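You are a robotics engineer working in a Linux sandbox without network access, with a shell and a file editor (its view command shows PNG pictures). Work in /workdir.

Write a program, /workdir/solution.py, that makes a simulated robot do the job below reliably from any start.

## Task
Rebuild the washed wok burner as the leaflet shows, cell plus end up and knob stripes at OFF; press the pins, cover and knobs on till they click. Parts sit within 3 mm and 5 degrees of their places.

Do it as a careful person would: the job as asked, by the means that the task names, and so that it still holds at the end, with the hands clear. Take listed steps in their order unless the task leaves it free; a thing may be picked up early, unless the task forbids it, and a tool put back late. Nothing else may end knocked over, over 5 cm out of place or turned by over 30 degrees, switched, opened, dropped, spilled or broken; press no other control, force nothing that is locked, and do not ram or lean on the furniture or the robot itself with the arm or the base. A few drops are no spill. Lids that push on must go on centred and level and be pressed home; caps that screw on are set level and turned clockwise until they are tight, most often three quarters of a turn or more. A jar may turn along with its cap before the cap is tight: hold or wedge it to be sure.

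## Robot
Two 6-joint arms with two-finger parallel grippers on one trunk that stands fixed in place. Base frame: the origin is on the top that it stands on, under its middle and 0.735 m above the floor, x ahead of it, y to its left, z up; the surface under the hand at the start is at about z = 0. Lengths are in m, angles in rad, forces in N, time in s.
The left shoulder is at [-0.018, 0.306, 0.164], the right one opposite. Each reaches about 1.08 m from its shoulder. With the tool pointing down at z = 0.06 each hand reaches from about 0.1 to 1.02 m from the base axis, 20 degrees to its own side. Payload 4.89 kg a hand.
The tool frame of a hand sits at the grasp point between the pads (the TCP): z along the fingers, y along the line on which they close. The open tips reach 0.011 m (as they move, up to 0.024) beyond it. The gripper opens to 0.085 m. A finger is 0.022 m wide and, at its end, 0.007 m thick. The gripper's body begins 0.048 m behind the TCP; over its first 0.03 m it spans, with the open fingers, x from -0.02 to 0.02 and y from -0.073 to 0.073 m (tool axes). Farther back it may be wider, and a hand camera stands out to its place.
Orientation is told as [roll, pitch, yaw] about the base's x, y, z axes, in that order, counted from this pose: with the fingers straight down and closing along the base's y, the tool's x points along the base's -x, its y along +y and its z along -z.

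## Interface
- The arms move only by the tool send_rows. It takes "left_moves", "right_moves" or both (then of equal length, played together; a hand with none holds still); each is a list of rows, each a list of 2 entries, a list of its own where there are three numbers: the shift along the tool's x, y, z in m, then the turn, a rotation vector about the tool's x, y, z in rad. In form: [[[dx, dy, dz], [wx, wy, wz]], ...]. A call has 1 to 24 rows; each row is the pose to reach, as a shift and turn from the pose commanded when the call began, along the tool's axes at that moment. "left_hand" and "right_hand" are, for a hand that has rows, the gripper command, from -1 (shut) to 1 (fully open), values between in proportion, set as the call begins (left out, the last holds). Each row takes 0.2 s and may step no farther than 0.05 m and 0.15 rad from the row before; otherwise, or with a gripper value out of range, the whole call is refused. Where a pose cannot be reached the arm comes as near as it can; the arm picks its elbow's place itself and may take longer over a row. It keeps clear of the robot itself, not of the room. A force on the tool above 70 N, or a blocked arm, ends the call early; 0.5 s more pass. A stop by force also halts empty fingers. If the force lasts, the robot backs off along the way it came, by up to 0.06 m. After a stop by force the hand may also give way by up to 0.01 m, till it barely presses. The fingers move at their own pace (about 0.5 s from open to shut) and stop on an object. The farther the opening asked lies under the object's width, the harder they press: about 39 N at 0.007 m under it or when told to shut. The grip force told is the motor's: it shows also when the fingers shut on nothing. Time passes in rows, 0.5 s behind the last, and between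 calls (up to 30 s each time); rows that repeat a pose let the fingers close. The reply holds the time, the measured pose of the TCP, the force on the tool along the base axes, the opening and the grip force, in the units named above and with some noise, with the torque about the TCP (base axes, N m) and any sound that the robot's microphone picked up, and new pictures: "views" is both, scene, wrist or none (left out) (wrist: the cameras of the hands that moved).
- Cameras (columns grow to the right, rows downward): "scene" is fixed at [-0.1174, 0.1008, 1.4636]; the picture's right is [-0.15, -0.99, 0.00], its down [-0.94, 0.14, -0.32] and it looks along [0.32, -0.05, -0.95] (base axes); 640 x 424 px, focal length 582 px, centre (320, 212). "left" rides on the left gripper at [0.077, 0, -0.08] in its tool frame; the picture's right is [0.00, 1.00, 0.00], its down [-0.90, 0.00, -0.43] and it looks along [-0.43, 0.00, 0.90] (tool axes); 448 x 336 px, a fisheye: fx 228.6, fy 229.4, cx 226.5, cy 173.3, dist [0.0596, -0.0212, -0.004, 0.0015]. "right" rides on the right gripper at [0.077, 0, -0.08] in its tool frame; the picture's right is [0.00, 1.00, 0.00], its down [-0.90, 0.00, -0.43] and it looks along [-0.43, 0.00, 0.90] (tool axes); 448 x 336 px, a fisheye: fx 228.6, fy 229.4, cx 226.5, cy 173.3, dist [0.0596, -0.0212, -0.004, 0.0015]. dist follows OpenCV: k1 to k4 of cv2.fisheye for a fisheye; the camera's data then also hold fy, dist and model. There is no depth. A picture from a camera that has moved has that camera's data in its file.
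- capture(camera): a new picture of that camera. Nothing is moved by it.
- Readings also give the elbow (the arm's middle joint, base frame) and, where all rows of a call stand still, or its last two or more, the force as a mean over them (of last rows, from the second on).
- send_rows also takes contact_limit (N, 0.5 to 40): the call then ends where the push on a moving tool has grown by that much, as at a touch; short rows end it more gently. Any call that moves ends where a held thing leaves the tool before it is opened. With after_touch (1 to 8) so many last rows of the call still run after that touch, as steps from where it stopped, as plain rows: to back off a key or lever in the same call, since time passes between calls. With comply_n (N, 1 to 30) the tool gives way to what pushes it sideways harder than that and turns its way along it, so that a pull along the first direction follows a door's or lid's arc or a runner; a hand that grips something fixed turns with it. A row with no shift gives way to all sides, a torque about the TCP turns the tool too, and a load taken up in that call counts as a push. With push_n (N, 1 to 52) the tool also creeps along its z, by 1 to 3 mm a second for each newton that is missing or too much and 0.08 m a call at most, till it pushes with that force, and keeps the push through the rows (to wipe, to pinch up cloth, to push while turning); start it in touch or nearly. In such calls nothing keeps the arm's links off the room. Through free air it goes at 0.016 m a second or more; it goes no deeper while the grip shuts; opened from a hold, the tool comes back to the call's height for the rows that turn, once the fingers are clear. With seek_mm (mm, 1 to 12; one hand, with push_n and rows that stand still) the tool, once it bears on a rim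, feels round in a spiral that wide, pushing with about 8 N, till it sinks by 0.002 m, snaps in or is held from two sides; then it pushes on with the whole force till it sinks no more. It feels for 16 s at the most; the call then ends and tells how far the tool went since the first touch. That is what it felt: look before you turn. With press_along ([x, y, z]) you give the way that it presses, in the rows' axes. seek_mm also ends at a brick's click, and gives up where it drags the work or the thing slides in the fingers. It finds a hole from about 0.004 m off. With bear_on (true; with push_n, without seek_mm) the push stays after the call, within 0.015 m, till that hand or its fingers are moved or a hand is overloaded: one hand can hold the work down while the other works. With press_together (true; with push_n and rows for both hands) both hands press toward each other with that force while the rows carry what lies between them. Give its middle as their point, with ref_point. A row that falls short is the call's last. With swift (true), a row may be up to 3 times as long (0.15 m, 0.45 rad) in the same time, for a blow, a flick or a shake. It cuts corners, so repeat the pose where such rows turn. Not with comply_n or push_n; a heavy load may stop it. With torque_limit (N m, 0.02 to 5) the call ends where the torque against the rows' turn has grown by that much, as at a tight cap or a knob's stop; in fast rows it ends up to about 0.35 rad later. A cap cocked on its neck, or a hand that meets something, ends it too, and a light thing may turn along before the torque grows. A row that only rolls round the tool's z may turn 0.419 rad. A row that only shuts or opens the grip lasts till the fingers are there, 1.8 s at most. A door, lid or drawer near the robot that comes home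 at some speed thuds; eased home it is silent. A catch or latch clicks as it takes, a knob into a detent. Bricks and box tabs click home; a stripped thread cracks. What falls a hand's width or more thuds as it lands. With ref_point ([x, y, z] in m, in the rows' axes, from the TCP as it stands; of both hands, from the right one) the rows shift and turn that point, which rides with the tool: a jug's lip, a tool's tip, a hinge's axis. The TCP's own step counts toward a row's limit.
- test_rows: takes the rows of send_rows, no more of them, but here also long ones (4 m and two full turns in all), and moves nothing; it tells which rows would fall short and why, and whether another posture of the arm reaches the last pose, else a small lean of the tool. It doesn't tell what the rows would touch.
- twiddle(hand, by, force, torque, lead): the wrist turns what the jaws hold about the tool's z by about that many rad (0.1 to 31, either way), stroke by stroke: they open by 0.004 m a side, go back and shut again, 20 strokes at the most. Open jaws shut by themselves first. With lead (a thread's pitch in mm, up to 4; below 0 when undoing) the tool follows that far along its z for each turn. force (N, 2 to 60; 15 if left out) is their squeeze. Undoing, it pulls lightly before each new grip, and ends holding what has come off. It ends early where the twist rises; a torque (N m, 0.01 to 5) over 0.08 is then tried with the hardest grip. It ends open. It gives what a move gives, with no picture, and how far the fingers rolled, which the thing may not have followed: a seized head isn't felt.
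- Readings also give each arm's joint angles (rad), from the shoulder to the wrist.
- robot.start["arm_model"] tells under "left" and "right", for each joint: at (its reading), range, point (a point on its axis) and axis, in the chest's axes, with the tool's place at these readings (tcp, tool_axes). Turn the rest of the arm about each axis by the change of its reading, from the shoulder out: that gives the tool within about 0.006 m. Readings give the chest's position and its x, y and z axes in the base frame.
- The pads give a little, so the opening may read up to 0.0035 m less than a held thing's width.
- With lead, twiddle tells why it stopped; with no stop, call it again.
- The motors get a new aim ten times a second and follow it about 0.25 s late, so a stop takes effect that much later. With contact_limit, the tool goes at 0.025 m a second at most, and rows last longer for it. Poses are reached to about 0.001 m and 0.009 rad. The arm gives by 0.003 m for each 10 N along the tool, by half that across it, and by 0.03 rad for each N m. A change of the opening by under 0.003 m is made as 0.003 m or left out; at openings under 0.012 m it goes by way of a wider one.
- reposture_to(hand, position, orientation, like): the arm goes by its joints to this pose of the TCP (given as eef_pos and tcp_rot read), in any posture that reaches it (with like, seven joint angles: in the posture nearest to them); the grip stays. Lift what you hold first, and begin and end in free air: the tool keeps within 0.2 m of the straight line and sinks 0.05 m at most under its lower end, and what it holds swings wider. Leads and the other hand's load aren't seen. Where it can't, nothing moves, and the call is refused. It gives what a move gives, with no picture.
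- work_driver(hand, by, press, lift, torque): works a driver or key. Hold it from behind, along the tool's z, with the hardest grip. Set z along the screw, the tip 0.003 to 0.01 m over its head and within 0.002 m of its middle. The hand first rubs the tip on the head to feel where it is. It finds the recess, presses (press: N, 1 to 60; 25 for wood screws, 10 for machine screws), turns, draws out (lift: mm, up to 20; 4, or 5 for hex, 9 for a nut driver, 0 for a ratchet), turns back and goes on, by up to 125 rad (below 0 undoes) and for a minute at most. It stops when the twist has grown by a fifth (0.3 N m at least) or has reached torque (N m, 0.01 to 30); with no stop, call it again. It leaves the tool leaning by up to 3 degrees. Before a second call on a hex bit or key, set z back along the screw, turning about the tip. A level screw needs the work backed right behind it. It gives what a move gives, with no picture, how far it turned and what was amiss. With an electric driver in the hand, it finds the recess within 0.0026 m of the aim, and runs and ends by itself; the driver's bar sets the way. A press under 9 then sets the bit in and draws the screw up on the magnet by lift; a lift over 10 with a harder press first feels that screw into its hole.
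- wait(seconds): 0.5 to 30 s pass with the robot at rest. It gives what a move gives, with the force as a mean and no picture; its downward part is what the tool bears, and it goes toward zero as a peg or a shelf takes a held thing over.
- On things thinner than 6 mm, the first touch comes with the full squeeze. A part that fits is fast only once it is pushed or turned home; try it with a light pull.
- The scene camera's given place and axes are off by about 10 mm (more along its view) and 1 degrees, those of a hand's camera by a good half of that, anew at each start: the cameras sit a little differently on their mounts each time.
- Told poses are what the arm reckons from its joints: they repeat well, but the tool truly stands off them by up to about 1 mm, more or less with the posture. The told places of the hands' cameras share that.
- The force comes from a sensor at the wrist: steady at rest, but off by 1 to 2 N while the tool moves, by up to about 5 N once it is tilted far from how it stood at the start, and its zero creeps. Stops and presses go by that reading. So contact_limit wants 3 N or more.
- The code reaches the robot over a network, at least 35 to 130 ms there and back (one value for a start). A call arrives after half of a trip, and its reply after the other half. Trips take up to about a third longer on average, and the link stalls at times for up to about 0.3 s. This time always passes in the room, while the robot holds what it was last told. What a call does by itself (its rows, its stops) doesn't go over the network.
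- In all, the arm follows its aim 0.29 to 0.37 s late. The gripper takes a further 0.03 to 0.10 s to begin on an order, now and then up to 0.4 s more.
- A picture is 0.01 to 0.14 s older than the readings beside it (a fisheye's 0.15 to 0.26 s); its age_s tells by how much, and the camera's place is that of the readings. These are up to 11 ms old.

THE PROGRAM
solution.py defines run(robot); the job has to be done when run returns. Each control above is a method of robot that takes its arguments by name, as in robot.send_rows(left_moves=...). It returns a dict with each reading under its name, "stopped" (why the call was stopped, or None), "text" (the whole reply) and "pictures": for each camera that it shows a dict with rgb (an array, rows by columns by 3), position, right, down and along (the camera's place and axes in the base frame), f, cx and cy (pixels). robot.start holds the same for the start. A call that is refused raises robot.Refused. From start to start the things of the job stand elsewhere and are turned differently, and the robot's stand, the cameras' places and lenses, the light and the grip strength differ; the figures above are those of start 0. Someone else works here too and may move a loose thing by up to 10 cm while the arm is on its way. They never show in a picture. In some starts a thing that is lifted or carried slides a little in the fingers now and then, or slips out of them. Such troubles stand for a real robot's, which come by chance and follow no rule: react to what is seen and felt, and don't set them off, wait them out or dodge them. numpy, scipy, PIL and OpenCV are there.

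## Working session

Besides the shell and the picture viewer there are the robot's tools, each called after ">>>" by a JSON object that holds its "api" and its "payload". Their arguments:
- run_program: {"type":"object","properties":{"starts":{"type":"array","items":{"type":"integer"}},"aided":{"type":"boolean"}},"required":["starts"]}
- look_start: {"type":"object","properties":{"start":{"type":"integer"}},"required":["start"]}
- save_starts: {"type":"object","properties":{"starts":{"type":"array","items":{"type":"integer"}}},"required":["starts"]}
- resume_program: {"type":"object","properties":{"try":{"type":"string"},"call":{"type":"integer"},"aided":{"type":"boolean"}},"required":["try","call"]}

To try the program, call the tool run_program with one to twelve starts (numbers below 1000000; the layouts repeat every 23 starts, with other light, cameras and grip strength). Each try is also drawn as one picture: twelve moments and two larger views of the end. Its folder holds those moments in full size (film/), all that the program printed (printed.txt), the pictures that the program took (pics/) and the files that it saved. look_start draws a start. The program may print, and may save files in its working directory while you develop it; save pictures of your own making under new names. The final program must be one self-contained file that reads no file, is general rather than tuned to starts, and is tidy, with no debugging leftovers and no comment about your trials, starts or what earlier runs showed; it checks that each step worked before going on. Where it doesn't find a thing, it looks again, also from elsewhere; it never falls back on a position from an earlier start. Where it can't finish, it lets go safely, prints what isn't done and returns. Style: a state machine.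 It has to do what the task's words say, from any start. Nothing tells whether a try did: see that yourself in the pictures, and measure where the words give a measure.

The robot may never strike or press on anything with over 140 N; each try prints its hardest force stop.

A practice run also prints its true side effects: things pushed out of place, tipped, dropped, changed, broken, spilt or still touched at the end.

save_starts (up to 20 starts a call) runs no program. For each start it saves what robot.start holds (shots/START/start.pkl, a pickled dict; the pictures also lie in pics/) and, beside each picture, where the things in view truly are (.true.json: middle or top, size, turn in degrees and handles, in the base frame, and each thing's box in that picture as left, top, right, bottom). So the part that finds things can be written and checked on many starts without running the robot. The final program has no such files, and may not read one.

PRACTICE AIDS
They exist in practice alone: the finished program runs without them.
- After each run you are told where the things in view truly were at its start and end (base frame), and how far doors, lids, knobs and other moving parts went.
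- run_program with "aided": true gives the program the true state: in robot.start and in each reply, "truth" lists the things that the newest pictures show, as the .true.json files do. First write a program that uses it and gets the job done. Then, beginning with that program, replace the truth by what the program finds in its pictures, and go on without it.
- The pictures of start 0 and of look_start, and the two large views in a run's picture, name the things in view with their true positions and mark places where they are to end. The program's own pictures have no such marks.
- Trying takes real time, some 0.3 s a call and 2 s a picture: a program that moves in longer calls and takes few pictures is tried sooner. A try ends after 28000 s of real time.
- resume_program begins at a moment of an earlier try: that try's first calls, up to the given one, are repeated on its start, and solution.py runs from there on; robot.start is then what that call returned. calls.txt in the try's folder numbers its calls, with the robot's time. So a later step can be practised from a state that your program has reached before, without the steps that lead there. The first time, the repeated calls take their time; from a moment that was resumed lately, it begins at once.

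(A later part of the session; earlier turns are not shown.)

```bash
cd /workdir && cat src/h_worker.py src/i_job.py
```

```text
# ---------------------------------------------------------------- going about the table

class Worker:
    """Moves the hands among the things that are known, and looks for those that aren't."""

    def __init__(self, robot):
        self.robot, self.arms = robot, Arms(robot)
        self.scene = Scene(self.robot_balls())
        self.views, self.held = [], None

    def robot_balls(self, hand=None, q=None):
        """The whole robot, with one arm at other joint angles if they are given."""
        arms = self.arms
        joints = {hand: q, OTHER[hand]: PARKED} if hand else {side: arms.joints(side) for side in HANDS}
        return np.vstack([TRUNK_BALLS] + [
            body_balls(side, joints[side], np.vstack([PALM_BALLS, finger_balls(arms.width(side))])) for side in HANDS])

    def snap(self, hand):
        reply = self.robot.capture(camera=hand)
        dump(self, hand, reply)  # dev
        self.views.append(View(reply['pictures'][hand], hand, self.scene.mounts, self.robot_balls()))
        return self.views[-1]

    def obstacles(self):
        """The known things, and room for those that may not have been seen."""
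        scene = self.scene
        solids = scene.things(self.held) + [box((-2000, -2000, 0), (2000, 2000, 135 if scene.case is None else 62))]
        if scene.leaflet is None:
            solids.append(box((scene.far / MM - 130, -2000, 0), (2000, 2000, 280)))
        return solids

    def gauge(self, hand, width=0):
        """The gaps of an arm with its load, and its fingers as they are and at another opening."""
        arms = self.arms
        tool_balls = np.vstack([arms.tool_balls(hand), finger_balls(width or arms.width(hand))])
        gaps = arms.gauge(hand, self.obstacles(), self.scene.walls(), arms.joints(OTHER[hand]))
        return lambda q: gaps(q, tool_balls)

    def raised(self, hand, pose, gaps):
        """The pose raised till the tool clears the things, or as far as the arm safely goes."""
        least = None
        for _ in range(20):
            q, higher = (joints_for(hand, shift(z=height) @ pose) for height in (0, 0.01))
            if q is None or higher is None or gaps(q)[0] > TRAVEL_GAP:
                break
            least = min(gaps(q)[1] - 0.004, 0) if least is None else least
            if gaps(higher)[1] < least:
                break
            pose = shift(z=0.01) @ pose
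        return pose

    def path(self, hand, pose, width=None):
        arms, gaps = self.arms, self.gauge(hand, width)
        leave, arrive = (joints_for(hand, self.raised(hand, end, gaps)) for end in (arms.pose(hand), pose))
        if arrive is None:
            return None
        route = arms.route(hand, arms.joints(hand) if leave is None else leave, arrive, gaps)
        return route and [arms.joints(hand), *route, joints_for(hand, pose)]

    def travel(self, hand, pose, width=None, rest=2):
        """Takes a hand to a pose, over the things and with the other arm out of the way."""
        self.park(OTHER[hand])
        self.go(hand, self.path(hand, pose, width), width=width, rest=rest)

    def go(self, hand, path, **options):
        if not path:
            raise Trouble(f'the {hand} arm finds no clear way')
        stopped = self.arms.follow(hand, path, **options)
        if stopped:
            raise Trouble(f'the {hand} arm was stopped on its way: {stopped}')

    def park(self, hand):
        if not self.arms.parked(hand):
            path = self.path(hand, tool_pose(hand, PARKED))
            if not path and not self.arms.parked(OTHER[hand]):
                self.go(OTHER[hand], self.path(OTHER[hand], tool_pose(OTHER[hand], PARKED)), rest=0)
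                path = self.path(hand, tool_pose(hand, PARKED))
            self.go(hand, path, rest=0)

    def look(self, points, near, hands=HANDS, slope=0.0, yaws=(0, TURN), least=0.0):
        """Takes the picture that tells most about the points for the time that it costs."""
        arms, random = self.arms, self.arms.random
        curiosity = Curiosity(points, near, self.views, Solids(self.scene.things(self.held)), slope)
        unknown = curiosity.left() ** 3 + 1e-9
        gauges = {hand: arms.gauge(hand, self.obstacles(), self.scene.walls(), PARKED) for hand in hands}
        tool_balls = np.vstack([PALM_BALLS, finger_balls(OPEN)])
        options = []
        for _ in range(1500):
            hand, target = random.choice(hands), points[random.choice(len(points), p=unknown / unknown.sum())]
            pose = viewpoint(target, random.uniform(*yaws), random.uniform(slope / 2 - 0.15, slope + 0.35),
                             near * random.uniform(0.75, 1.1))
            q = joints_for(hand, pose)
            if q is not None and np.all(np.array(gauges[hand](q, tool_balls)) > (0.012, 0.005)):
                gain = curiosity.gain(pose @ CAMERA, self.robot_balls(hand, q))
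                time = 5 + seconds(arms.pose(hand), pose) + np.abs(q - arms.joints(hand))[5] + 5 * arms.parked(hand)
                options.append((gain / time * (gain > least), hand, pose))
                if len(options) == 70:
                    break
        for worth, hand, pose in sorted(options, key=lambda option: -option[0])[:3]:
            if worth > 0:
                self.park(OTHER[hand])
                path = self.path(hand, pose, OPEN)
                if path:
                    self.go(hand, path, width=OPEN)
                    trace('look', hand, pose[:3, 3].round(2), round(worth, 2), round(curiosity.left().sum(), 1))  # dev
                    return self.snap(hand)
        return None

    def table_points(self, area):
        """Points just over the table, the mat and the deck where a part could be."""
        points = flat_grid(*(np.arange(low + 0.015, high, 0.03) for low, high in self.scene.within(area)))
        points = self.scene.grounded(points.reshape(-1, 3)) + 0.02 * UP
        return points[Solids(self.scene.fixtures()).distance(points) > 0]

    def calibrate(self, hand):
        """Looks at the case from several sides until it and the camera's mount are known."""
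        scene = self.scene
        for attempt in range(9):
            rings = [scene.case] if scene.case is not None else scene.burner_spots(self.views)[:1]
            centre, reach = (rings[0], 0.14) if rings and attempt % 6 < 4 else (shift(0.35), 0.3)
            yaw = 1.1 * (attempt % 3 - 1)
            self.look(carry(centre, nearby(reach, reach / 3) + 0.105 * UP), 0.32, (hand,), yaws=(yaw - 0.25, yaw + 0.25))
            if attempt >= 2 and (scene.find_case if scene.case is None else scene.calibrate)(hand, self.views):
                return
        raise Trouble('the case was not found')

    def sweep(self, hand):
        """Looks over the half of the table that is on this hand's side."""
        scene = self.scene
        for _ in range(12):
            scene.find_walls(self.views)
            middle = scene.case[1, 3]
            side = (middle, scene.left) if hand == 'left' else (scene.right, middle)
            if not self.look(self.table_points((scene.area[0], side)), 0.33, (hand,), slope=0.3, least=22):
                return

    def examine(self, points, count, least):
        """Takes close, slanting pictures of the points while they still tell enough."""
        for _ in range(count):
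            if not self.look(points, 0.21, slope=0.55, least=least):
                return


# ---------------------------------------------------------------- the state machine

MOST_SETBACKS = 9
MOST_SETBACKS_IN_ALL = 40


class Job(Worker):
    """Each state is a method that does one step, checks it and returns the next state."""

    def __init__(self, robot):
        super().__init__(robot)
        self.part = self.seat = self.plan = self.target = None
        self.in_hand = []
        self.setbacks = self.all_setbacks = self.tries_in_hand = 0

    def work(self):
        state = self.survey
        while state:
            trace('--', state.__name__, round(self.arms.reply['t'], 1))  # dev
            try:
                state = state()
            except Trouble as trouble:
                print(f'Trouble with the {self.part.kind.name if self.part else "survey"}: {trouble}')
                self.setbacks += 1
                self.all_setbacks += 1
                hopeless = self.setbacks > MOST_SETBACKS or self.all_setbacks > MOST_SETBACKS_IN_ALL
                state = self.give_up if hopeless else self.recover

    # States that find things

    def survey(self):
        """Finds the case, the table's edges and the parts from scratch."""
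        scene = self.scene
        scene.case = scene.mat = None
        scene.forget(scene.parts)
        self.views = [self.snap(hand) for hand in HANDS]
        for hand in HANDS:
            self.calibrate(hand)
            self.sweep(hand)
            scene.find_leaflet(self.views)
        for hand in HANDS:
            scene.calibrate(hand, self.views)
        scene.find_mat(self.views)
        scene.find_parts(self.views, scene.area)
        trace('coarse done')  # dev
        points = [part.middle for part in scene.loose() if part.pose is not None and part.kind.model.size < 0.05] * 4
        self.examine(np.array(points + list(self.table_points(square(scene.store(), 0.25)))), 14, 10)
        scene.forget(scene.loose())
        scene.find_mat(self.views)
        scene.find_parts(self.views, scene.area)
        after_survey(self)  # dev
        return self.choose

    def choose(self):
        """Picks the next part in the leaflet's order, and a free seat for it."""
        scene = self.scene
        if scene.case is None:
            return self.survey
        if not scene.loose():
            return self.inspect
        kind = scene.loose()[0].kind
        self.part = min((part for part in scene.loose() if part.kind is kind), key=lambda part: part.pose is None)
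        self.seat = next(seat for seat in kind.seats if not any(seat is part.seat for part in scene.parts))
        trace('Next:', kind.name)  # dev
        return self.search if self.part.pose is None else self.reach

    def search(self):
        """Looks for the part where it went missing, then ever farther off."""
        scene, part = self.scene, self.part
        self.views = self.views[-1:]
        middle = scene.store() if part.last is None else part.last
        for reach, pictures in ((0.13, 3), (0.13, 3), (0.27, 8), (2, 12), (2, 12)):
            area = scene.within(square(middle, reach))
            self.examine(self.table_points(area), pictures, 4)
            for toppled in (False, True):
                scene.find_parts(self.views, area, (0.004, DECK * MM), toppled)
                if part.pose is not None:
                    return self.reach
        scene.case = None
        self.setbacks += 3
        raise Trouble('it was not found')

    # States that move a part

    def reach(self):
        """Brings a hand over the part."""
        scene, part = self.scene, self.part
        self.plan = Planner(self.arms, scene, part).best(scene.case @ self.seat, min(self.setbacks, 3))
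        if self.plan is None:
            scene.forget([other for other in scene.loose()
                          if other.pose is not None and norm(other.middle - part.middle) < 0.08])
            raise Trouble('there is no way to grip it')
        trace('hold', *between(DOWN, self.plan.hold), self.plan.opening)  # dev
        self.travel(self.plan.hand, shift(z=HOVER) @ part.pose @ self.plan.hold, self.plan.opening)
        self.confirm()
        return self.take

    def take(self):
        """Comes down gently, grips the part and lifts it."""
        arms, part, plan = self.arms, self.part, self.plan
        hand, pose = plan.hand, part.pose @ plan.hold
        self.move(shift(z=0.03) @ pose, 0.025, rest=0)
        stopped = arms.line(hand, pose, 0.005, contact_limit=8)
        trace('down', stopped and stopped[:60], between(arms.pose(hand), pose)[0] / MM, arms.force(hand))  # dev
        if stopped:
            self.scene.forget([part])
            raise Trouble('the fingers met something on their way down')
        self.confirm()
        if norm((arms.pose(hand) - part.pose @ plan.hold)[:3, 3]) > 1.5 * MM:
            self.move(part.pose @ plan.hold, 0.002, contact_limit=8)
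        plan.hold = pinched(plan.hold, inverse(part.pose) @ arms.pose(hand))
        arms.grip(hand, 0)
        trace('grip', arms.width(hand), arms.force(hand), arms.reply[hand + '_grip_force'])  # dev
        if not self.gripping():
            arms.grip(hand, plan.opening)
            self.scene.forget([part])
            raise Trouble('the fingers did not close on it')
        points = part.kind.model.edges[:, 0]
        points = carry(inverse(plan.hold), points[::len(points) // 60 + 1])
        arms.load[hand] = np.column_stack([points, np.full(len(points), 2 * MM)])
        self.held, self.in_hand, self.tries_in_hand = part, [], 0
        self.move(shift(z=HOVER) @ pose, 0.015)
        trace('lift', arms.width(hand), arms.force(hand), arms.reply[hand + '_wrist_torque'], extras(arms.reply))  # dev
        self.watch()
        return self.bring

    def bring(self):
        """Carries the part to just over its seat."""
        plan, entry = self.plan, self.part.kind.entry * MM
        self.travel(plan.hand, shift(z=entry + 0.035) @ plan.goal @ plan.hold)
        self.aim()
        self.move(shift(z=entry + 0.012) @ self.target, 0.025)
        self.aim()
        return self.insert

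    def insert(self):
        """Lowers the part till it touches, feels for the way in where it is caught, and presses it home."""
        arms, kind = self.arms, self.part.kind
        arms.clicked = False
        self.lower(self.target)
        limit = kind.proud * MM
        if kind.model is PIN:
            limit = self.short() - 1.8 * MM
            self.push(10, 6)
        if self.short() > limit and not arms.clicked:
            self.push(10, 3, seek_mm=4)
        if not self.gripping():
            raise Trouble('it has slipped out')
        if self.short() > limit and not arms.clicked:
            raise Trouble('it did not go in')
        if kind.model is KNOB and not arms.clicked:
            self.true_up()
        if kind.press and not arms.clicked:
            self.push(kind.press, 10)
        if kind.model is PIN and not arms.clicked and not self.holds_fast():
            raise Trouble('it did not go in')
        return self.release

    def release(self):
        self.let_go()
        self.part.pose = self.plan.goal
        return self.press if self.part.kind.press and not self.arms.clicked else self.check

    def press(self):
        """Presses on the part's top with the closed fingers, as the grip alone has not clicked it home."""
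        arms, part, hand = self.arms, self.part, self.plan.hand
        top = carry(part.pose, (part.kind.model.edges[:, 0, 2].max() + fingertip(0)) * UP)
        self.target = shift(*top) @ turn(2, heading(arms.pose(hand) @ DOWN)) @ DOWN
        self.travel(hand, shift(z=0.02) @ self.target, 0)
        self.lower(self.target)
        for _ in range(2):
            if not arms.clicked and self.short() < part.kind.proud * MM:
                self.push(34, 8)
        self.move(shift(z=0.03) @ self.target, 0.015)
        return self.check

    def check(self):
        """Looks at the part on its seat."""
        arms, part, hand = self.arms, self.part, self.plan.hand
        arms.grip(hand, OPEN)
        self.views = [self.snap(hand)]
        self.verify(part, self.seat, arms.clicked or not part.kind.press)
        self.setbacks = 0
        return self.choose

    def inspect(self):
        """Looks the finished burner over for parts that have been pushed off their seats since."""
        self.views = []
        self.examine(carry(self.scene.case, nearby(0.14, 0.04) + [-0.04, 0, 0.11]), 4, 3)
        for part in self.scene.parts:
            if part.kind.model in (BURNER, ARM):
                self.part = part
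                self.verify(part, part.seat, True)
            else: self.measure_seated(part, closest(self.views, part.middle))  # dev
        return self.finish

    def finish(self):
        for hand in HANDS:
            self.park(hand)
        print('All parts are in place.')

    # States that deal with trouble

    def recover(self):
        """Tries the seat again with a part that is still held; failing that, starts over with it."""
        if not self.plan:
            return self.choose
        arms, hand = self.arms, self.plan.hand
        if self.held:
            arms.grip(hand, 0)
            trace('recover', arms.width(hand), extras(arms.reply))  # dev
            if not self.gripping():
                self.part.pose, self.part.last = None, arms.pose(hand)[:3, 3]
                self.empty_hand()
        arms.line(hand, self.raised(hand, arms.pose(hand), self.gauge(hand)), 0.008)
        if not self.held:
            return self.choose
        self.tries_in_hand += 1
        return self.bring if self.tries_in_hand < 2 and self.scene.case is not None else self.put_back

    def put_back(self):
        """Sets the held part down where it was taken."""
        pose = self.part.pose @ self.plan.hold
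        self.travel(self.plan.hand, shift(z=HOVER) @ pose)
        self.lower(pose)
        self.let_go()
        return self.choose

    def give_up(self):
        """Sets down what is held, takes the hands away and tells what is left."""
        for step in [self.put_back] * bool(self.held) + [lambda hand=hand: self.park(hand) for hand in HANDS]:
            try:
                step()
            except Trouble as trouble:
                print('Trouble while stopping:', trouble)
        print('Not done:', ', '.join(part.kind.name for part in self.scene.loose()) or 'taking the hands away')

    # The steps that the states are made of

    def move(self, pose, step, **options):
        stopped = self.arms.line(self.plan.hand, pose, step, **options)
        if stopped:
            raise Trouble(f'the hand was stopped: {stopped}')

    def lower(self, pose):
        """Comes down toward a pose till something bears."""
        self.arms.line(self.plan.hand, shift(z=-0.012) @ pose, 0.002, contact_limit=5)
        report(self, 'in')  # dev

    def push(self, force, rows, **options):
        pose = self.arms.pose(self.plan.hand)
        self.arms.send(self.plan.hand, [pose] * rows, push_n=force, press_along=(-pose[2, :3]).tolist(), **options)
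        report(self, 'push')  # dev

    def holds_fast(self):
        """Whether the held part resists a light pull."""
        arms, hand = self.arms, self.plan.hand
        stopped = arms.line(hand, shift(z=0.004) @ arms.pose(hand), 0.0007, contact_limit=3.5)
        report(self, 'pull')  # dev
        return bool(stopped) and self.gripping()

    def short(self):
        """How far the hand still is over its target."""
        return (self.arms.pose(self.plan.hand) - self.target)[2, 3]

    def gripping(self):
        return abs(self.arms.width(self.plan.hand) - self.part.kind.thickness * MM) < 3 * MM

    def empty_hand(self):
        self.held, self.arms.load[self.plan.hand] = None, NO_BALLS

    def let_go(self):
        arms, hand = self.arms, self.plan.hand
        arms.grip(hand, self.part.kind.thickness * MM + RELEASE)
        trace('open', arms.width(hand), arms.force(hand), extras(arms.reply))  # dev
        self.empty_hand()
        arms.line(hand, shift(z=0.045) @ arms.pose(hand), 0.015)

    def confirm(self):
        """Makes sure that the part is still under the hand, and measures its place anew."""
        part, model = self.part, self.part.kind.model
        views, hiders = [self.snap(self.plan.hand)], Solids(self.scene.things(part))
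        slack = [0.004, 0.004, 1e-6, 1e-6, 1e-6, 1e-6 if part.kind.round and tilt(part.pose) < 0.1 else 0.05]
        pose = fit(model, part.pose, views, slack, hiders, (4, 3, 2, 1.5))
        trace('confirm', ((pose - part.pose)[:3, 3] / MM).round(1), round(match(model, pose, views, hiders), 2))  # dev
        note(self, model, pose)  # dev
        if match(model, pose, views, hiders) < (0.25 if model is PIN else 0.33):
            self.scene.forget([part])
            raise Trouble('it is no longer where it was')
        part.pose = pose

    def watch(self):
        """Takes a picture of the held part and measures how it sits between the fingers."""
        if not self.gripping():
            raise Trouble('it has slipped out')
        plan = self.plan
        tool, view = self.arms.pose(plan.hand), self.snap(plan.hand)
        views = self.in_hand + [view.carried(inverse(tool))]
        pose, self.in_hand = held_pose(self.part.kind.model, inverse(plan.hold), views, -tool[2, :3])
        trace('watch', (between(inverse(plan.hold), pose)[0] / MM).round(1), np.degrees(between(inverse(plan.hold), pose)[1]).round(1))  # dev
        note(self, self.part.kind.model, tool @ pose)  # dev
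        plan.hold = inverse(pose)
        return view

    def aim(self):
        """Measures the held part and the case in one picture, and sets the tool's target at the seat."""
        scene, plan = self.scene, self.plan
        view = self.watch()
        held = moved(self.arms.pose(plan.hand) @ inverse(plan.hold), self.part.kind.model.solids)
        case = scene.fit_case([view], held)
        if case is None:
            scene.case = None
            raise Trouble('the case is no longer where it was')
        note(self, CASE, case)  # dev
        self.target = case @ inverse(scene.case) @ plan.goal @ plan.hold

    def true_up(self):
        """Turns the knob on its spindle, before it is pressed on, till the stripe points to OFF."""
        arms, plan = self.arms, self.plan
        self.watch()
        knob = arms.pose(plan.hand) @ inverse(plan.hold)
        error = wrap(heading(plan.goal) - heading(knob))
        trace('true up', round(math.degrees(error), 1))  # dev
        if abs(error) > 0.03:
            arms.line(plan.hand, knob @ turn(2, error) @ plan.hold, rest=2)

    def measure_seated(self, part, views):
        """The part's pose and its seat's as the views show them; the first is None if it isn't there."""
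        case = self.scene.fit_case(views, moved(part.pose, part.kind.model.solids))
        seat = part.pose if case is None else case @ inverse(self.scene.case) @ part.pose
        return self.scene.measure_seated(part, views, seat), seat

    def verify(self, part, seat, fast):
        """Counts a part as seated if it is fast and the views, more of them where there is doubt, show it there."""
        part.seat = None
        for pictures, limit in ((0, 0.6), (2, 0.75), (2, 0.9)):
            self.examine(part.middle + nearby(0.03, 0.02) + part.kind.model.size * UP, pictures, 0)
            pose, place = self.measure_seated(part, closest(self.views, part.middle))
            if fast and pose is not None and astray(part.kind, pose, place) < limit:
                part.seat = seat
                return
        self.scene.forget([part])
        part.pose = pose
        raise Trouble('it does not sit in its place' if fast else 'it has not clicked home')


def run(robot):
    Job(robot).work()
```

```bash
cd /workdir && cat src/f_scene.py
```

```text
# ---------------------------------------------------------------- finding things

CELL_SIZE = 0.002
STANDING = [0.01, 0.01, 1e-6, 1e-6, 1e-6, 0.2]
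LOOSE = [0.01, 0.01, 0.01, 0.3, 0.3, 0.3]
GROUND = [box((-2000, -2000, -100), (2000, 2000, 0)), tube(0, 52, 0, 20),
          tube(0, 76, 0, 60, 60, 420), tube(0, 76, 0, 60, 60, -420)]


def colour_map(image, colour):
    """How much each pixel of a balanced picture looks like the named colour."""
    red, green, blue = np.moveaxis(image, -1, 0)
    warmth = (red - blue) / (red + blue + 0.1)
    if colour == 'dark':
        return ramp(-np.maximum(np.maximum(red, green), blue), -0.55, -0.35)
    if colour == 'teal':
        return ramp((green - red) / (green + red + 0.1), 0.005, 0.035) * ramp(green, 0.3, 0.5)
    if colour == 'blue':
        return ramp(-warmth, 0.1, 0.22)
    hue = (green - blue) / np.maximum(red - blue, 0.01)
    low, high = {'red': (-0.4, 0.2), 'copper': (0.15, 0.52), 'brass': (0.52, 1.1)}[colour]
    return ramp(warmth, 0.12, 0.3) * ramp(hue, low - 0.05, low + 0.05) * ramp(-hue, -high - 0.05, -high + 0.05)


def tint(views, point, colour):
    """How much the views show the colour at a point."""
    return np.mean([colour_map(sample(view.image, view.project(point[None])), colour) for view in views])


def chart(views, area, height, colour, hiders):
    """Edge directions and a colour on a level plane, as all the views together show them."""
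    coarse = flat_grid(*(np.arange(low, high, 4 * CELL_SIZE) for low, high in area), height)
    size = (coarse.shape[1] * 4, coarse.shape[0] * 4)
    total, weights = np.zeros((*size[::-1], 3), np.float32), np.full(size[::-1], 0.15, np.float32)
    for view in views:
        pixels, seen = view.sees(coarse)
        distance = norm(coarse - view.eye)
        seen &= distance < 0.55
        if seen.any():
            seen[seen] = ~hiders.hide(coarse[seen], view.eye)
            weight = cv2.erode(np.float32(seen * np.minimum(0.3 / distance, 1.4) ** 3), np.ones((2, 2)))
            weight = cv2.resize(weight, size)
            flat = sample(view.image, cv2.resize(np.float32(pixels), size))
            total[..., :2] += grain(flat, 0.025) * weight[..., None]
            if colour:
                total[..., 2] += colour_map(flat, colour) * weight
            weights += weight
    return total / weights[..., None], coarse[0, 0] - [1.5 * CELL_SIZE, 1.5 * CELL_SIZE, 0]


def stencil(model, rest, level):
    """What a chart shows of a thing in a resting pose, sliced at a level: its rims and its area."""
    edges = edges_moved(rest, model.edges)
    half = math.ceil((norm(edges[:, 0, :2]).max() + 0.012) / CELL_SIZE)
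    offsets = np.arange(-half, half + 1) * CELL_SIZE
    grid = flat_grid(offsets, offsets, level - 0.5 * MM)
    distance = model.bulk.distance(carry(inverse(rest), grid.reshape(-1, 3))).reshape(grid.shape[:2])
    inside, around = distance < 0, (distance > 0.003) & (distance < 0.011)
    kernel = np.zeros(grid.shape, np.float32)
    kernel[..., 2] = inside / inside.sum() - 0.7 * around / around.sum()
    rims = edges[(np.abs(edges[:, 0, 2] - level) < 0.8 * MM) & (np.abs(edges[:, 1, 2]) < 0.1)]
    for place, tangent in rims[:, :2]:
        column, row = np.round(place[:2] / CELL_SIZE).astype(int) + half
        kernel[row, column, :2] -= doubled(tangent) / len(rims)
    return kernel


def spots(model, colour, level, rests, views, area, floor, hiders, count):
    """The likeliest poses of a thing that rests in one of the given ways on a floor."""
    evidence, corner = chart(views, area, floor + level, colour, hiders)
    responses = [cv2.filter2D(evidence[..., channel], -1, kernel[..., channel], borderType=cv2.BORDER_CONSTANT)
                 for kernel in (stencil(model, rest, level) for rest in rests) for channel in range(3)]
    responses = np.reshape(responses, (len(rests), 3, *evidence.shape[:2]))
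    rims, colours = responses[:, :2].sum(1), responses[:, 2]
    responses = np.minimum(colours + rims, 2 * colours) if colour else rims
    best = responses.max(0)
    rows, columns = np.nonzero((best == maximum_filter(best, 9)) & (best > 0.15))
    order = np.argsort(-best[rows, columns])[:count]
    return [shift(corner[0] + column * CELL_SIZE, corner[1] + row * CELL_SIZE, floor)
            @ rests[responses[:, row, column].argmax()] for row, column in zip(rows[order], columns[order])]


def resting(model, spin, lean):
    """The pose of a thing that leans over the origin with its lowest point at height 0."""
    pose = turn(2, spin) @ turn(0, lean) @ shift(*-model.middle)
    return shift(z=-carry(pose, model.edges[:, 0])[:, 2].min()) @ pose


def peaks(scores, count):
    """The highest peaks of scores that go round a circle."""
    found = np.flatnonzero(scores == maximum_filter(scores, 9, mode='wrap'))
    return found[np.argsort(-scores[found])][:count]


def square(point, reach):
    return np.add.outer(point[:2], [-reach, reach])


def closest(views, point, count=5):
    """The nearest views that show a point."""
    shown = [view for view in views if view.sees(point[None])[1][0]]
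    return sorted(shown, key=lambda view: norm(view.eye - point))[:count]


def stripe_turned(pose, views):
    """A knob's pose, turned so that its x runs along the white stripe, and how clear that is."""
    angles = np.linspace(0, TURN, 120, endpoint=False)
    radii = np.linspace(5, 16, 8)[:, None] * MM
    points = carry(pose, np.stack(np.broadcast_arrays(radii * np.cos(angles), radii * np.sin(angles), 0.024), -1))
    total, counts = np.zeros(len(angles)), np.full(len(angles), 0.5)
    for view in views:
        pixels, seen = view.sees(points)
        level = sample(view.image, pixels).mean(-1)
        sides = np.maximum(np.roll(level, 12, 1), np.roll(level, -12, 1))
        total += ((level - sides) / (level + sides + 0.1) * seen).sum(0)
        counts += seen.sum(0)
    score = total / counts
    near = np.abs(wrap(angles - angles[score.argmax()])) < 0.3
    mean = (np.maximum(score - score.max() / 2, 0) * near * np.exp(1j * angles)).sum()
    return pose @ turn(2, np.angle(mean)), score.max()


def stripe_aligned(pose, views):
    """A knob's pose, turned so that its x runs exactly along the edges of its stripe."""
    pose = stripe_turned(pose, views)[0]
    stripe = fit(STRIPE, pose, views, [MM, MM, 1e-6, 1e-6, 1e-6, 0.1], None, (3, 2, 1.5, 1.5), pose[:3, :3])
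    return pose @ turn(2, between(pose, stripe)[1][2])


def held_pose(model, expected, views, down):
    """A held part's pose in the tool's frame, and the views that still show it so.

    Since the older views it may have slid down the pads.
    """
    sag = 0.05 if model in (PAN, RING) else 0.01
    slack, newest = [2 * MM, 0.7 * MM, 0.5 * MM, sag, 0.015, 0.01], views[-1:]
    if model is KNOB:
        expected = stripe_aligned(expected, newest)
    pose = fit(model, expected, views, slack, None, (4, 3, 2, 1.5))
    slid = best_shift(model, pose, newest, np.outer(np.arange(3, 13, 0.5) * MM, down))[1]
    slid = fit(model, slid, newest, slack, None, (3, 2, 1.5))
    trace('held', round(match(model, pose, newest), 2), round(match(model, slid, newest), 2), ((slid - pose)[:3, 3] / MM).round(1))  # dev
    if match(model, slid, newest) > max(match(model, pose, newest) + 0.15, 0.4):
        pose, views = slid, newest
    return (stripe_aligned(pose, newest) if model is KNOB else pose), views


def astray(kind, pose, seat):
    """How far a part is off its seat, as a share of the 3 mm and 5 degrees that are allowed."""
    error = inverse(seat) @ pose
    angle = tilt(error) if kind.round else norm(between(seat, pose)[1])
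    return max(norm(carry(error, kind.model.middle) - kind.model.middle) / 0.003, angle / math.radians(5))


@dataclass(eq=False)
class Part:
    kind: Kind
    pose: np.ndarray = None      # None while it isn't known to lie anywhere
    seat: np.ndarray = None      # in the case's frame, once it sits there
    last: np.ndarray = None      # the point at which it went missing

    @property
    def middle(self):
        return carry(self.pose, self.kind.model.middle)


class Scene:
    """What is known of the table and the things on it."""

    def __init__(self, robot_balls):
        self.mounts = {hand: np.eye(4) for hand in HANDS}
        self.case = self.mat = self.leaflet = None
        self.parts = [Part(kind) for kind in KINDS for _ in kind.seats]
        low = (robot_balls[:, :3] - robot_balls[:, 3:]).min(0)
        high = (robot_balls[:, :3] + robot_balls[:, 3:]).max(0)
        self.far = max(high[0], 0.7)
        self.right, self.left = min(low[1], -BASE[1] - 0.1), max(high[1], BASE[1] + 0.1)

    @property
    def area(self):
        return (-0.05, self.far - 0.02), (self.right + 0.02, self.left - 0.02)

    def within(self, area):
        return np.clip(area, *np.transpose(self.area)[:, :, None])

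    def loose(self):
        return [part for part in self.parts if part.seat is None]

    def forget(self, parts):
        for part in parts:
            if part.pose is not None:
                part.pose, part.last = None, part.middle

    def store(self):
        """The point about which most of the loose parts stand."""
        return self.case[:3, 3] if self.mat is None else carry(self.mat, MAT.middle)

    def things(self, *without):
        """The solids of all that has been found."""
        known = [(CASE, self.case), (MAT, self.mat), (LEAFLET, self.leaflet)]
        known += [(part.kind.model, part.pose) for part in self.parts if part not in without]
        return GROUND + [solid for model, pose in known if pose is not None for solid in moved(pose, model.solids)]

    def on_case(self, case):
        """The solids of the seated parts, for a case at this pose."""
        return GROUND + [solid for part in self.parts if part.seat is not None
                         for solid in moved(case @ part.seat, part.kind.model.solids)]

    def fixtures(self):
        return self.things(*self.parts)

    def walls(self):
        return [box((-2000, -3000, 0), (2000, self.right / MM, 2000)),
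                box((-2000, self.left / MM, 0), (2000, 3000, 2000)),
                box((self.far / MM, -2000, 0), (3000, 2000, 2000))]

    def find_walls(self, views):
        """The table's edges, where the bright top meets the darker walls."""
        def edge(places, others, across):
            points = flat_grid(places, others) if across == 0 else flat_grid(others, places).swapaxes(0, 1)
            total, counts = 0, 10
            for view in views:
                pixels, seen = view.sees(points)
                level = np.log(sample(view.image, pixels).mean(-1) + 0.05)
                seen = seen[:, :-4] & seen[:, 4:]
                total += (np.clip(level[:, :-4] - level[:, 4:], -0.3, 0.3) * seen).sum(0)
                counts += seen.sum(0)
            score = total / counts
            return places[score.argmax() + 2] if score.max() > 0.13 else None

        along = np.arange(0, 0.6, 0.02)
        found = (edge(np.arange(-0.45, -1.2, -0.002), along, 1), edge(np.arange(0.45, 1.2, 0.002), along, 1),
                 edge(np.arange(0.6, 1.0, 0.002), np.arange(-0.5, 0, 0.02), 0))
        self.right, self.left, self.far = (old if new is None else new for old, new
                                           in zip((self.right, self.left, self.far), found))
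        return dict(zip(('right', 'left', 'far'), found))

    def burner_spots(self, views):
        """The likeliest places of the case's black ring."""
        return spots(CASE, 'dark', 0.1, [np.eye(4)], views, self.area, 0, Solids(self.walls()), 2)

    def find_case(self, hand, views):
        """Tries every heading of the case, and keeps the first that bears a close fit."""
        own = [view for view in views if view.hand == hand]
        for spot in self.burner_spots(own):
            near = closest(own, carry(spot, [0, 0, 0.1]), 4)
            poses = [spot @ turn(2, spin) for spin in np.arange(0, TURN, 0.07)]
            scores = np.array([sum(best_shift(CASE, pose, [view], nearby(0.016, 0.002))[0] for view in near)
                               for pose in poses])
            for index in peaks(scores, 2):
                self.case = poses[index]
                if self.calibrate(hand, views):
                    return True
                self.case = None
        return False

    def calibrate(self, hand, views):
        """Fits the case and the way that this hand's camera sits on its mount."""
        own = [view for view in views if view.hand == hand]
        case = self.case
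        for reaches in ((14, 12, 10, 8, 6), (6, 4, 3), (3, 2, 1.5)):
            hiders = Solids(self.on_case(case))
            case = fit(CASE, case, own, STANDING, hiders, reaches, calibrate=True)
        trace('calibrate', hand, match(CASE, case, own, hiders), case[:2, 3], heading(case))  # dev
        if match(CASE, case, own, hiders) < 0.68:
            self.mounts[hand] = np.eye(4)
            return False
        self.case = case
        for part in self.parts:
            part.pose = part.pose if part.seat is None else case @ part.seat
        return True

    def find_leaflet(self, views):
        hiders = Solids(moved(self.case, CASE.solids))
        score, pose = max((best_shift(LEAFLET, shift(x, y), views, nearby(0.03, 0.004), hiders)
                           for x in self.far - np.array([0.17, 0.23])
                           for y in np.arange(self.right + 0.23, self.left - 0.2, 0.06)), key=lambda entry: entry[0])
        self.leaflet = pose if score > 0.2 else None

    def find_mat(self, views):
        """Finds the drying board by its colour, and its heading by its edges and the racked arms."""
        known, self.mat = self.mat, None
        hiders = Solids(self.things())
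        if known is not None:
            self.mat = fit(MAT, known, closest(views, carry(known, MAT.middle), 8), STANDING, hiders, (3, 2, 1.5))
            return
        evidence, corner = chart(views, self.area, 0.008, 'teal', hiders)
        teal = cv2.GaussianBlur(np.float32(evidence[..., 2] > 0.2), (0, 0), 40, borderType=cv2.BORDER_CONSTANT)
        middle = corner + CELL_SIZE * np.r_[np.unravel_index(teal.argmax(), teal.shape)[::-1], 0]
        near = closest(views, middle, 5)
        scores, poses = zip(*(best_shift(MAT, shift(*middle[:2]) @ turn(2, spin) @ shift(*-MAT.middle[:2]),
                                         near, nearby(0.036, 0.003), hiders) for spin in np.arange(0, TURN, 0.045)))
        best = 0.3
        for index in peaks(np.array(scores), 4):
            pose = fit(MAT, poses[index], near, STANDING, hiders)
            racked = np.mean([match(ARM, pose @ place, near, hiders) for place in seats(RACK, 0)])
            score = match(MAT, pose, near, hiders) + racked - 0.15
            trace('mat', score, racked, pose[:2, 3], heading(pose))  # dev
            if score > best:
                best, self.mat = score, pose

    def grounded(self, points):
        """The points on the table, the mat or the deck that lie straight under or over these."""
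        points, fixtures = np.array(points) * [1, 1, 0], Solids(self.fixtures())
        for height in (8, 15, DECK):
            points[fixtures.distance(points + 2 * MM * UP) < 0, 2] = height * MM
        return points

    def settled(self, model, pose):
        """The pose with the thing's lowest point on the ground under its middle."""
        ground = self.grounded([carry(pose, model.middle)])[0, 2]
        return shift(z=ground - carry(pose, model.edges[:, 0])[:, 2].min()) @ pose

    def propped(self, model, pose):
        """The pose with one side raised, where the thing stands across the mat's edge."""
        middle, points = carry(pose, model.middle), carry(pose, model.edges[::3, 0])
        heights = np.minimum(self.grounded(points)[:, 2], 8 * MM)
        if np.ptp(heights) == 0:
            return pose
        uphill = unit((heights - heights.mean()) @ points * [1, 1, 0])
        lean = 5.5 * MM / ((points - middle) @ uphill).max()
        return nudged(pose, middle, np.r_[0, 0, 5.5 * MM - points[:, 2].min(), np.cross(uphill, UP) * min(lean, 0.4)])

    def homes(self, kind):
        return [] if self.mat is None else [self.mat @ home for home in kind.homes]

    def measure(self, kind, guess, views, hiders):
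        """A score and a refined pose; the guess's height and lean hold unless others fit clearly better."""
        model, results = kind.model, []
        starts = [(guess, STANDING, 0), (self.propped(model, guess), LOOSE, 0.06)]
        if tilt(guess) > 0.3:
            starts += [(shift(z=height * MM) @ guess, LOOSE, 0.03) for height in (-6, -3, 0, 4)]
        for pose, slack, handicap in starts:
            pose = best_shift(model, pose, views, nearby(0.006, 0.0015), hiders)[1]
            if model is KNOB:
                pose = stripe_turned(fit(model, pose, views, slack, hiders, (4, 3)), views)[0]
            pose = fit(model, pose, views, slack, hiders, (4, 3, 2, 1.5))
            points = carry(pose, model.edges[::3, 0])
            afloat = hiders.distance(points).min() > 3 * MM or points[:, 2].min() < -3 * MM
            results.append((match(model, pose, views, hiders) - handicap - 0.3 * afloat, pose))
        score, pose = max(results, key=lambda entry: entry[0])
        if model is CELL and tilt(pose) > 1:
            pose = max((pose, pose @ shift(z=0.0595) @ DOWN), key=lambda way: tint(views, carry(way, 0.008 * UP), 'red'))
        mistaken = (model in (KNOB, COVER) and (stripe_turned(pose, views)[1] > 0.1) != (model is KNOB)
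                    or model is PIN and (tint(views, carry(pose, model.middle), 'copper') > 0.3) != (kind.colour == 'copper'))
        return score - 0.3 * mistaken, pose

    def scan(self, kind, rests, points, views, count):
        """Tries a part's outline in each resting pose all round each point; gives the best poses."""
        things, shifts, tried = Solids(self.things()), nearby(0.012, 0.0015), []
        points = self.grounded(points)
        points = points[things.distance(points + 0.02 * UP) > -0.008]
        distances = [np.where(view.sees(points + 0.02 * UP)[1] & ~things.hide(points + 0.035 * UP, view.eye),
                              norm(points - view.eye), 9) for view in views]
        for point, distance in zip(points, np.transpose(distances)):
            near = [views[index] for index in np.argsort(distance)[:4] if distance[index] < 0.4]
            around = point + nearby(0.012, 0.002) + 0.01 * UP
            if sum(norm(sample(view.grain, view.project(around))).max() > 0.3 for view in near) > 1:
                tried += sorted((best_shift(kind.model, shift(*point) @ rest, near, shifts) for rest in rests),
                                key=lambda entry: -entry[0])[:2]
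        poses = (pose for _, pose in sorted(tried, key=lambda entry: -entry[0]))
        return list(itertools.islice((pose for pose in poses if self.vacant(kind, pose, 4 * MM)), count))

    def guesses(self, kind, views, area, floors, toppled):
        """Poses at which a part of this kind may stand or, with toppled, may lie or lean."""
        model, hiders = kind.model, Solids(self.things())
        spins = np.arange(0, TURN, TURN / 24)
        upright = [resting(model, spin, 0) for spin in (spins if model is ARM else [0])]
        sides = (1, -1) if model is ARM else (1,)
        leaning, lying = ([resting(model, spin, side * lean) for spin in spins for side in sides for lean in leans]
                          for leans in ((0.5, 0.88, 1.25), (TURN / 4,)))
        if kind.colour == 'white':
            points = flat_grid(*(np.arange(low + 0.012, high, 0.024) for low, high in area)).reshape(-1, 3)
            return self.scan(kind, leaning + lying if toppled else upright, points, views, 70 if toppled else 10)
        level, rests = (kind.lying, lying) if toppled else (kind.level, upright)
        found = [self.settled(model, spot) for floor in floors for spot in
                 spots(model, kind.colour, level * MM, rests, views, area, floor, hiders, len(kind.seats) + 5)]
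        if toppled and found:
            return found + self.scan(kind, leaning, [carry(pose, model.middle) for pose in found], views, 6)
        return self.homes(kind) + found

    def candidates(self, kind, views, guesses):
        """Scores and poses of what may be parts of this kind."""
        model, hiders, found = kind.model, Solids(self.things()), []
        for guess in guesses:
            middle = carry(guess, model.middle)
            near = closest(views, middle)
            taken = any(score > 0.65 and norm(carry(pose, model.middle) - middle) < 0.012 for score, pose in found)
            if len(near) > 1 and not taken and self.vacant(kind, guess, 9 * MM):
                found.append(self.measure(kind, guess, near, hiders))
        return found

    def vacant(self, kind, pose, overlap=3 * MM):
        """Whether a part could be there without running into what is known."""
        cores = [[*carry(pose @ place, [max(middle, 0), 0, 0]), half.min()] for place, half, middle in kind.model.solids]
        solids = [solid for solid in self.things() + self.walls() if solid[0][2, 3] > 0.016 or solid[2] >= 0]
        return Solids(solids).gap(np.array(cores)) > -overlap

    def find_parts(self, views, area, floors=(0.004,), toppled=False):
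        """Looks for the parts whose places aren't known: the plainest first, as they hide the others."""
        plain, dark = ('blue', 'brass', 'red', 'copper'), ('dark', None)
        for colours, least in ((plain, 0.58), (dark, 0.62), (plain + dark, 0.5), (('white',), 0.48)):
            missing = [part for part in self.parts if part.pose is None and part.kind.colour in colours
                       and (part.kind.lying or not toppled)]
            found = [(score, kind, pose) for kind in dict.fromkeys(part.kind for part in missing) for score, pose
                     in self.candidates(kind, views, self.guesses(kind, views, area, floors, toppled))]
            for score, kind, pose in sorted(found, key=lambda entry: -entry[0]):
                part = next((part for part in missing if part.kind is kind and part.pose is None), None)
                ok = part and score > least and self.vacant(kind, pose)  # dev
                found_trace(self, kind, score, pose, ok)  # dev
                if part and score > least and self.vacant(kind, pose):
                    part.pose = pose

    def fit_case(self, views, hiders):
        """The case's pose as these views show it, or None if it isn't about where it was."""
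        hiders = Solids(self.on_case(self.case) + hiders)
        case = fit(CASE, self.case, views, [2 * MM, 2 * MM, 0.5 * MM, 0.002, 0.002, 0.01], hiders, (4, 3, 2, 1.5))
        trace('case', (between(self.case, case)[0] / MM).round(2), between(self.case, case)[1].round(4), round(match(CASE, case, views, hiders), 2))  # dev
        return case if match(CASE, case, views, hiders) > 0.35 else None

    def measure_seated(self, part, views, seat):
        """A part's pose at its seat: snug unless another fits clearly better; None if it isn't there."""
        model, hiders = part.kind.model, Solids(self.things(part)[1:])
        starts = [(seat, [MM, MM, 0.3 * MM, 0.005, 0.005, 0.01], 0)]
        starts += [(shift(z=share * part.kind.entry * MM) @ seat, LOOSE, 0.12) for share in (0, 0.5, 1)]
        results = []
        for pose, slack, handicap in starts:
            pose = fit(model, pose, views, slack, hiders, (6, 4, 3, 2, 1.5) if handicap else (3, 2, 1.5))
            results.append((match(model, pose, views, hiders) - handicap, pose))
        score, pose = max(results, key=lambda entry: entry[0])
        pose = stripe_aligned(pose, views) if model is KNOB else pose
        trace('seated', part.kind.name, [round(float(r[0]), 2) for r in results], (between(seat, pose)[0] / MM).round(1), np.degrees(between(seat, pose)[1]).round(1), round(astray(part.kind, pose, seat), 2))  # dev
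        return pose if score > 0.25 else None
```

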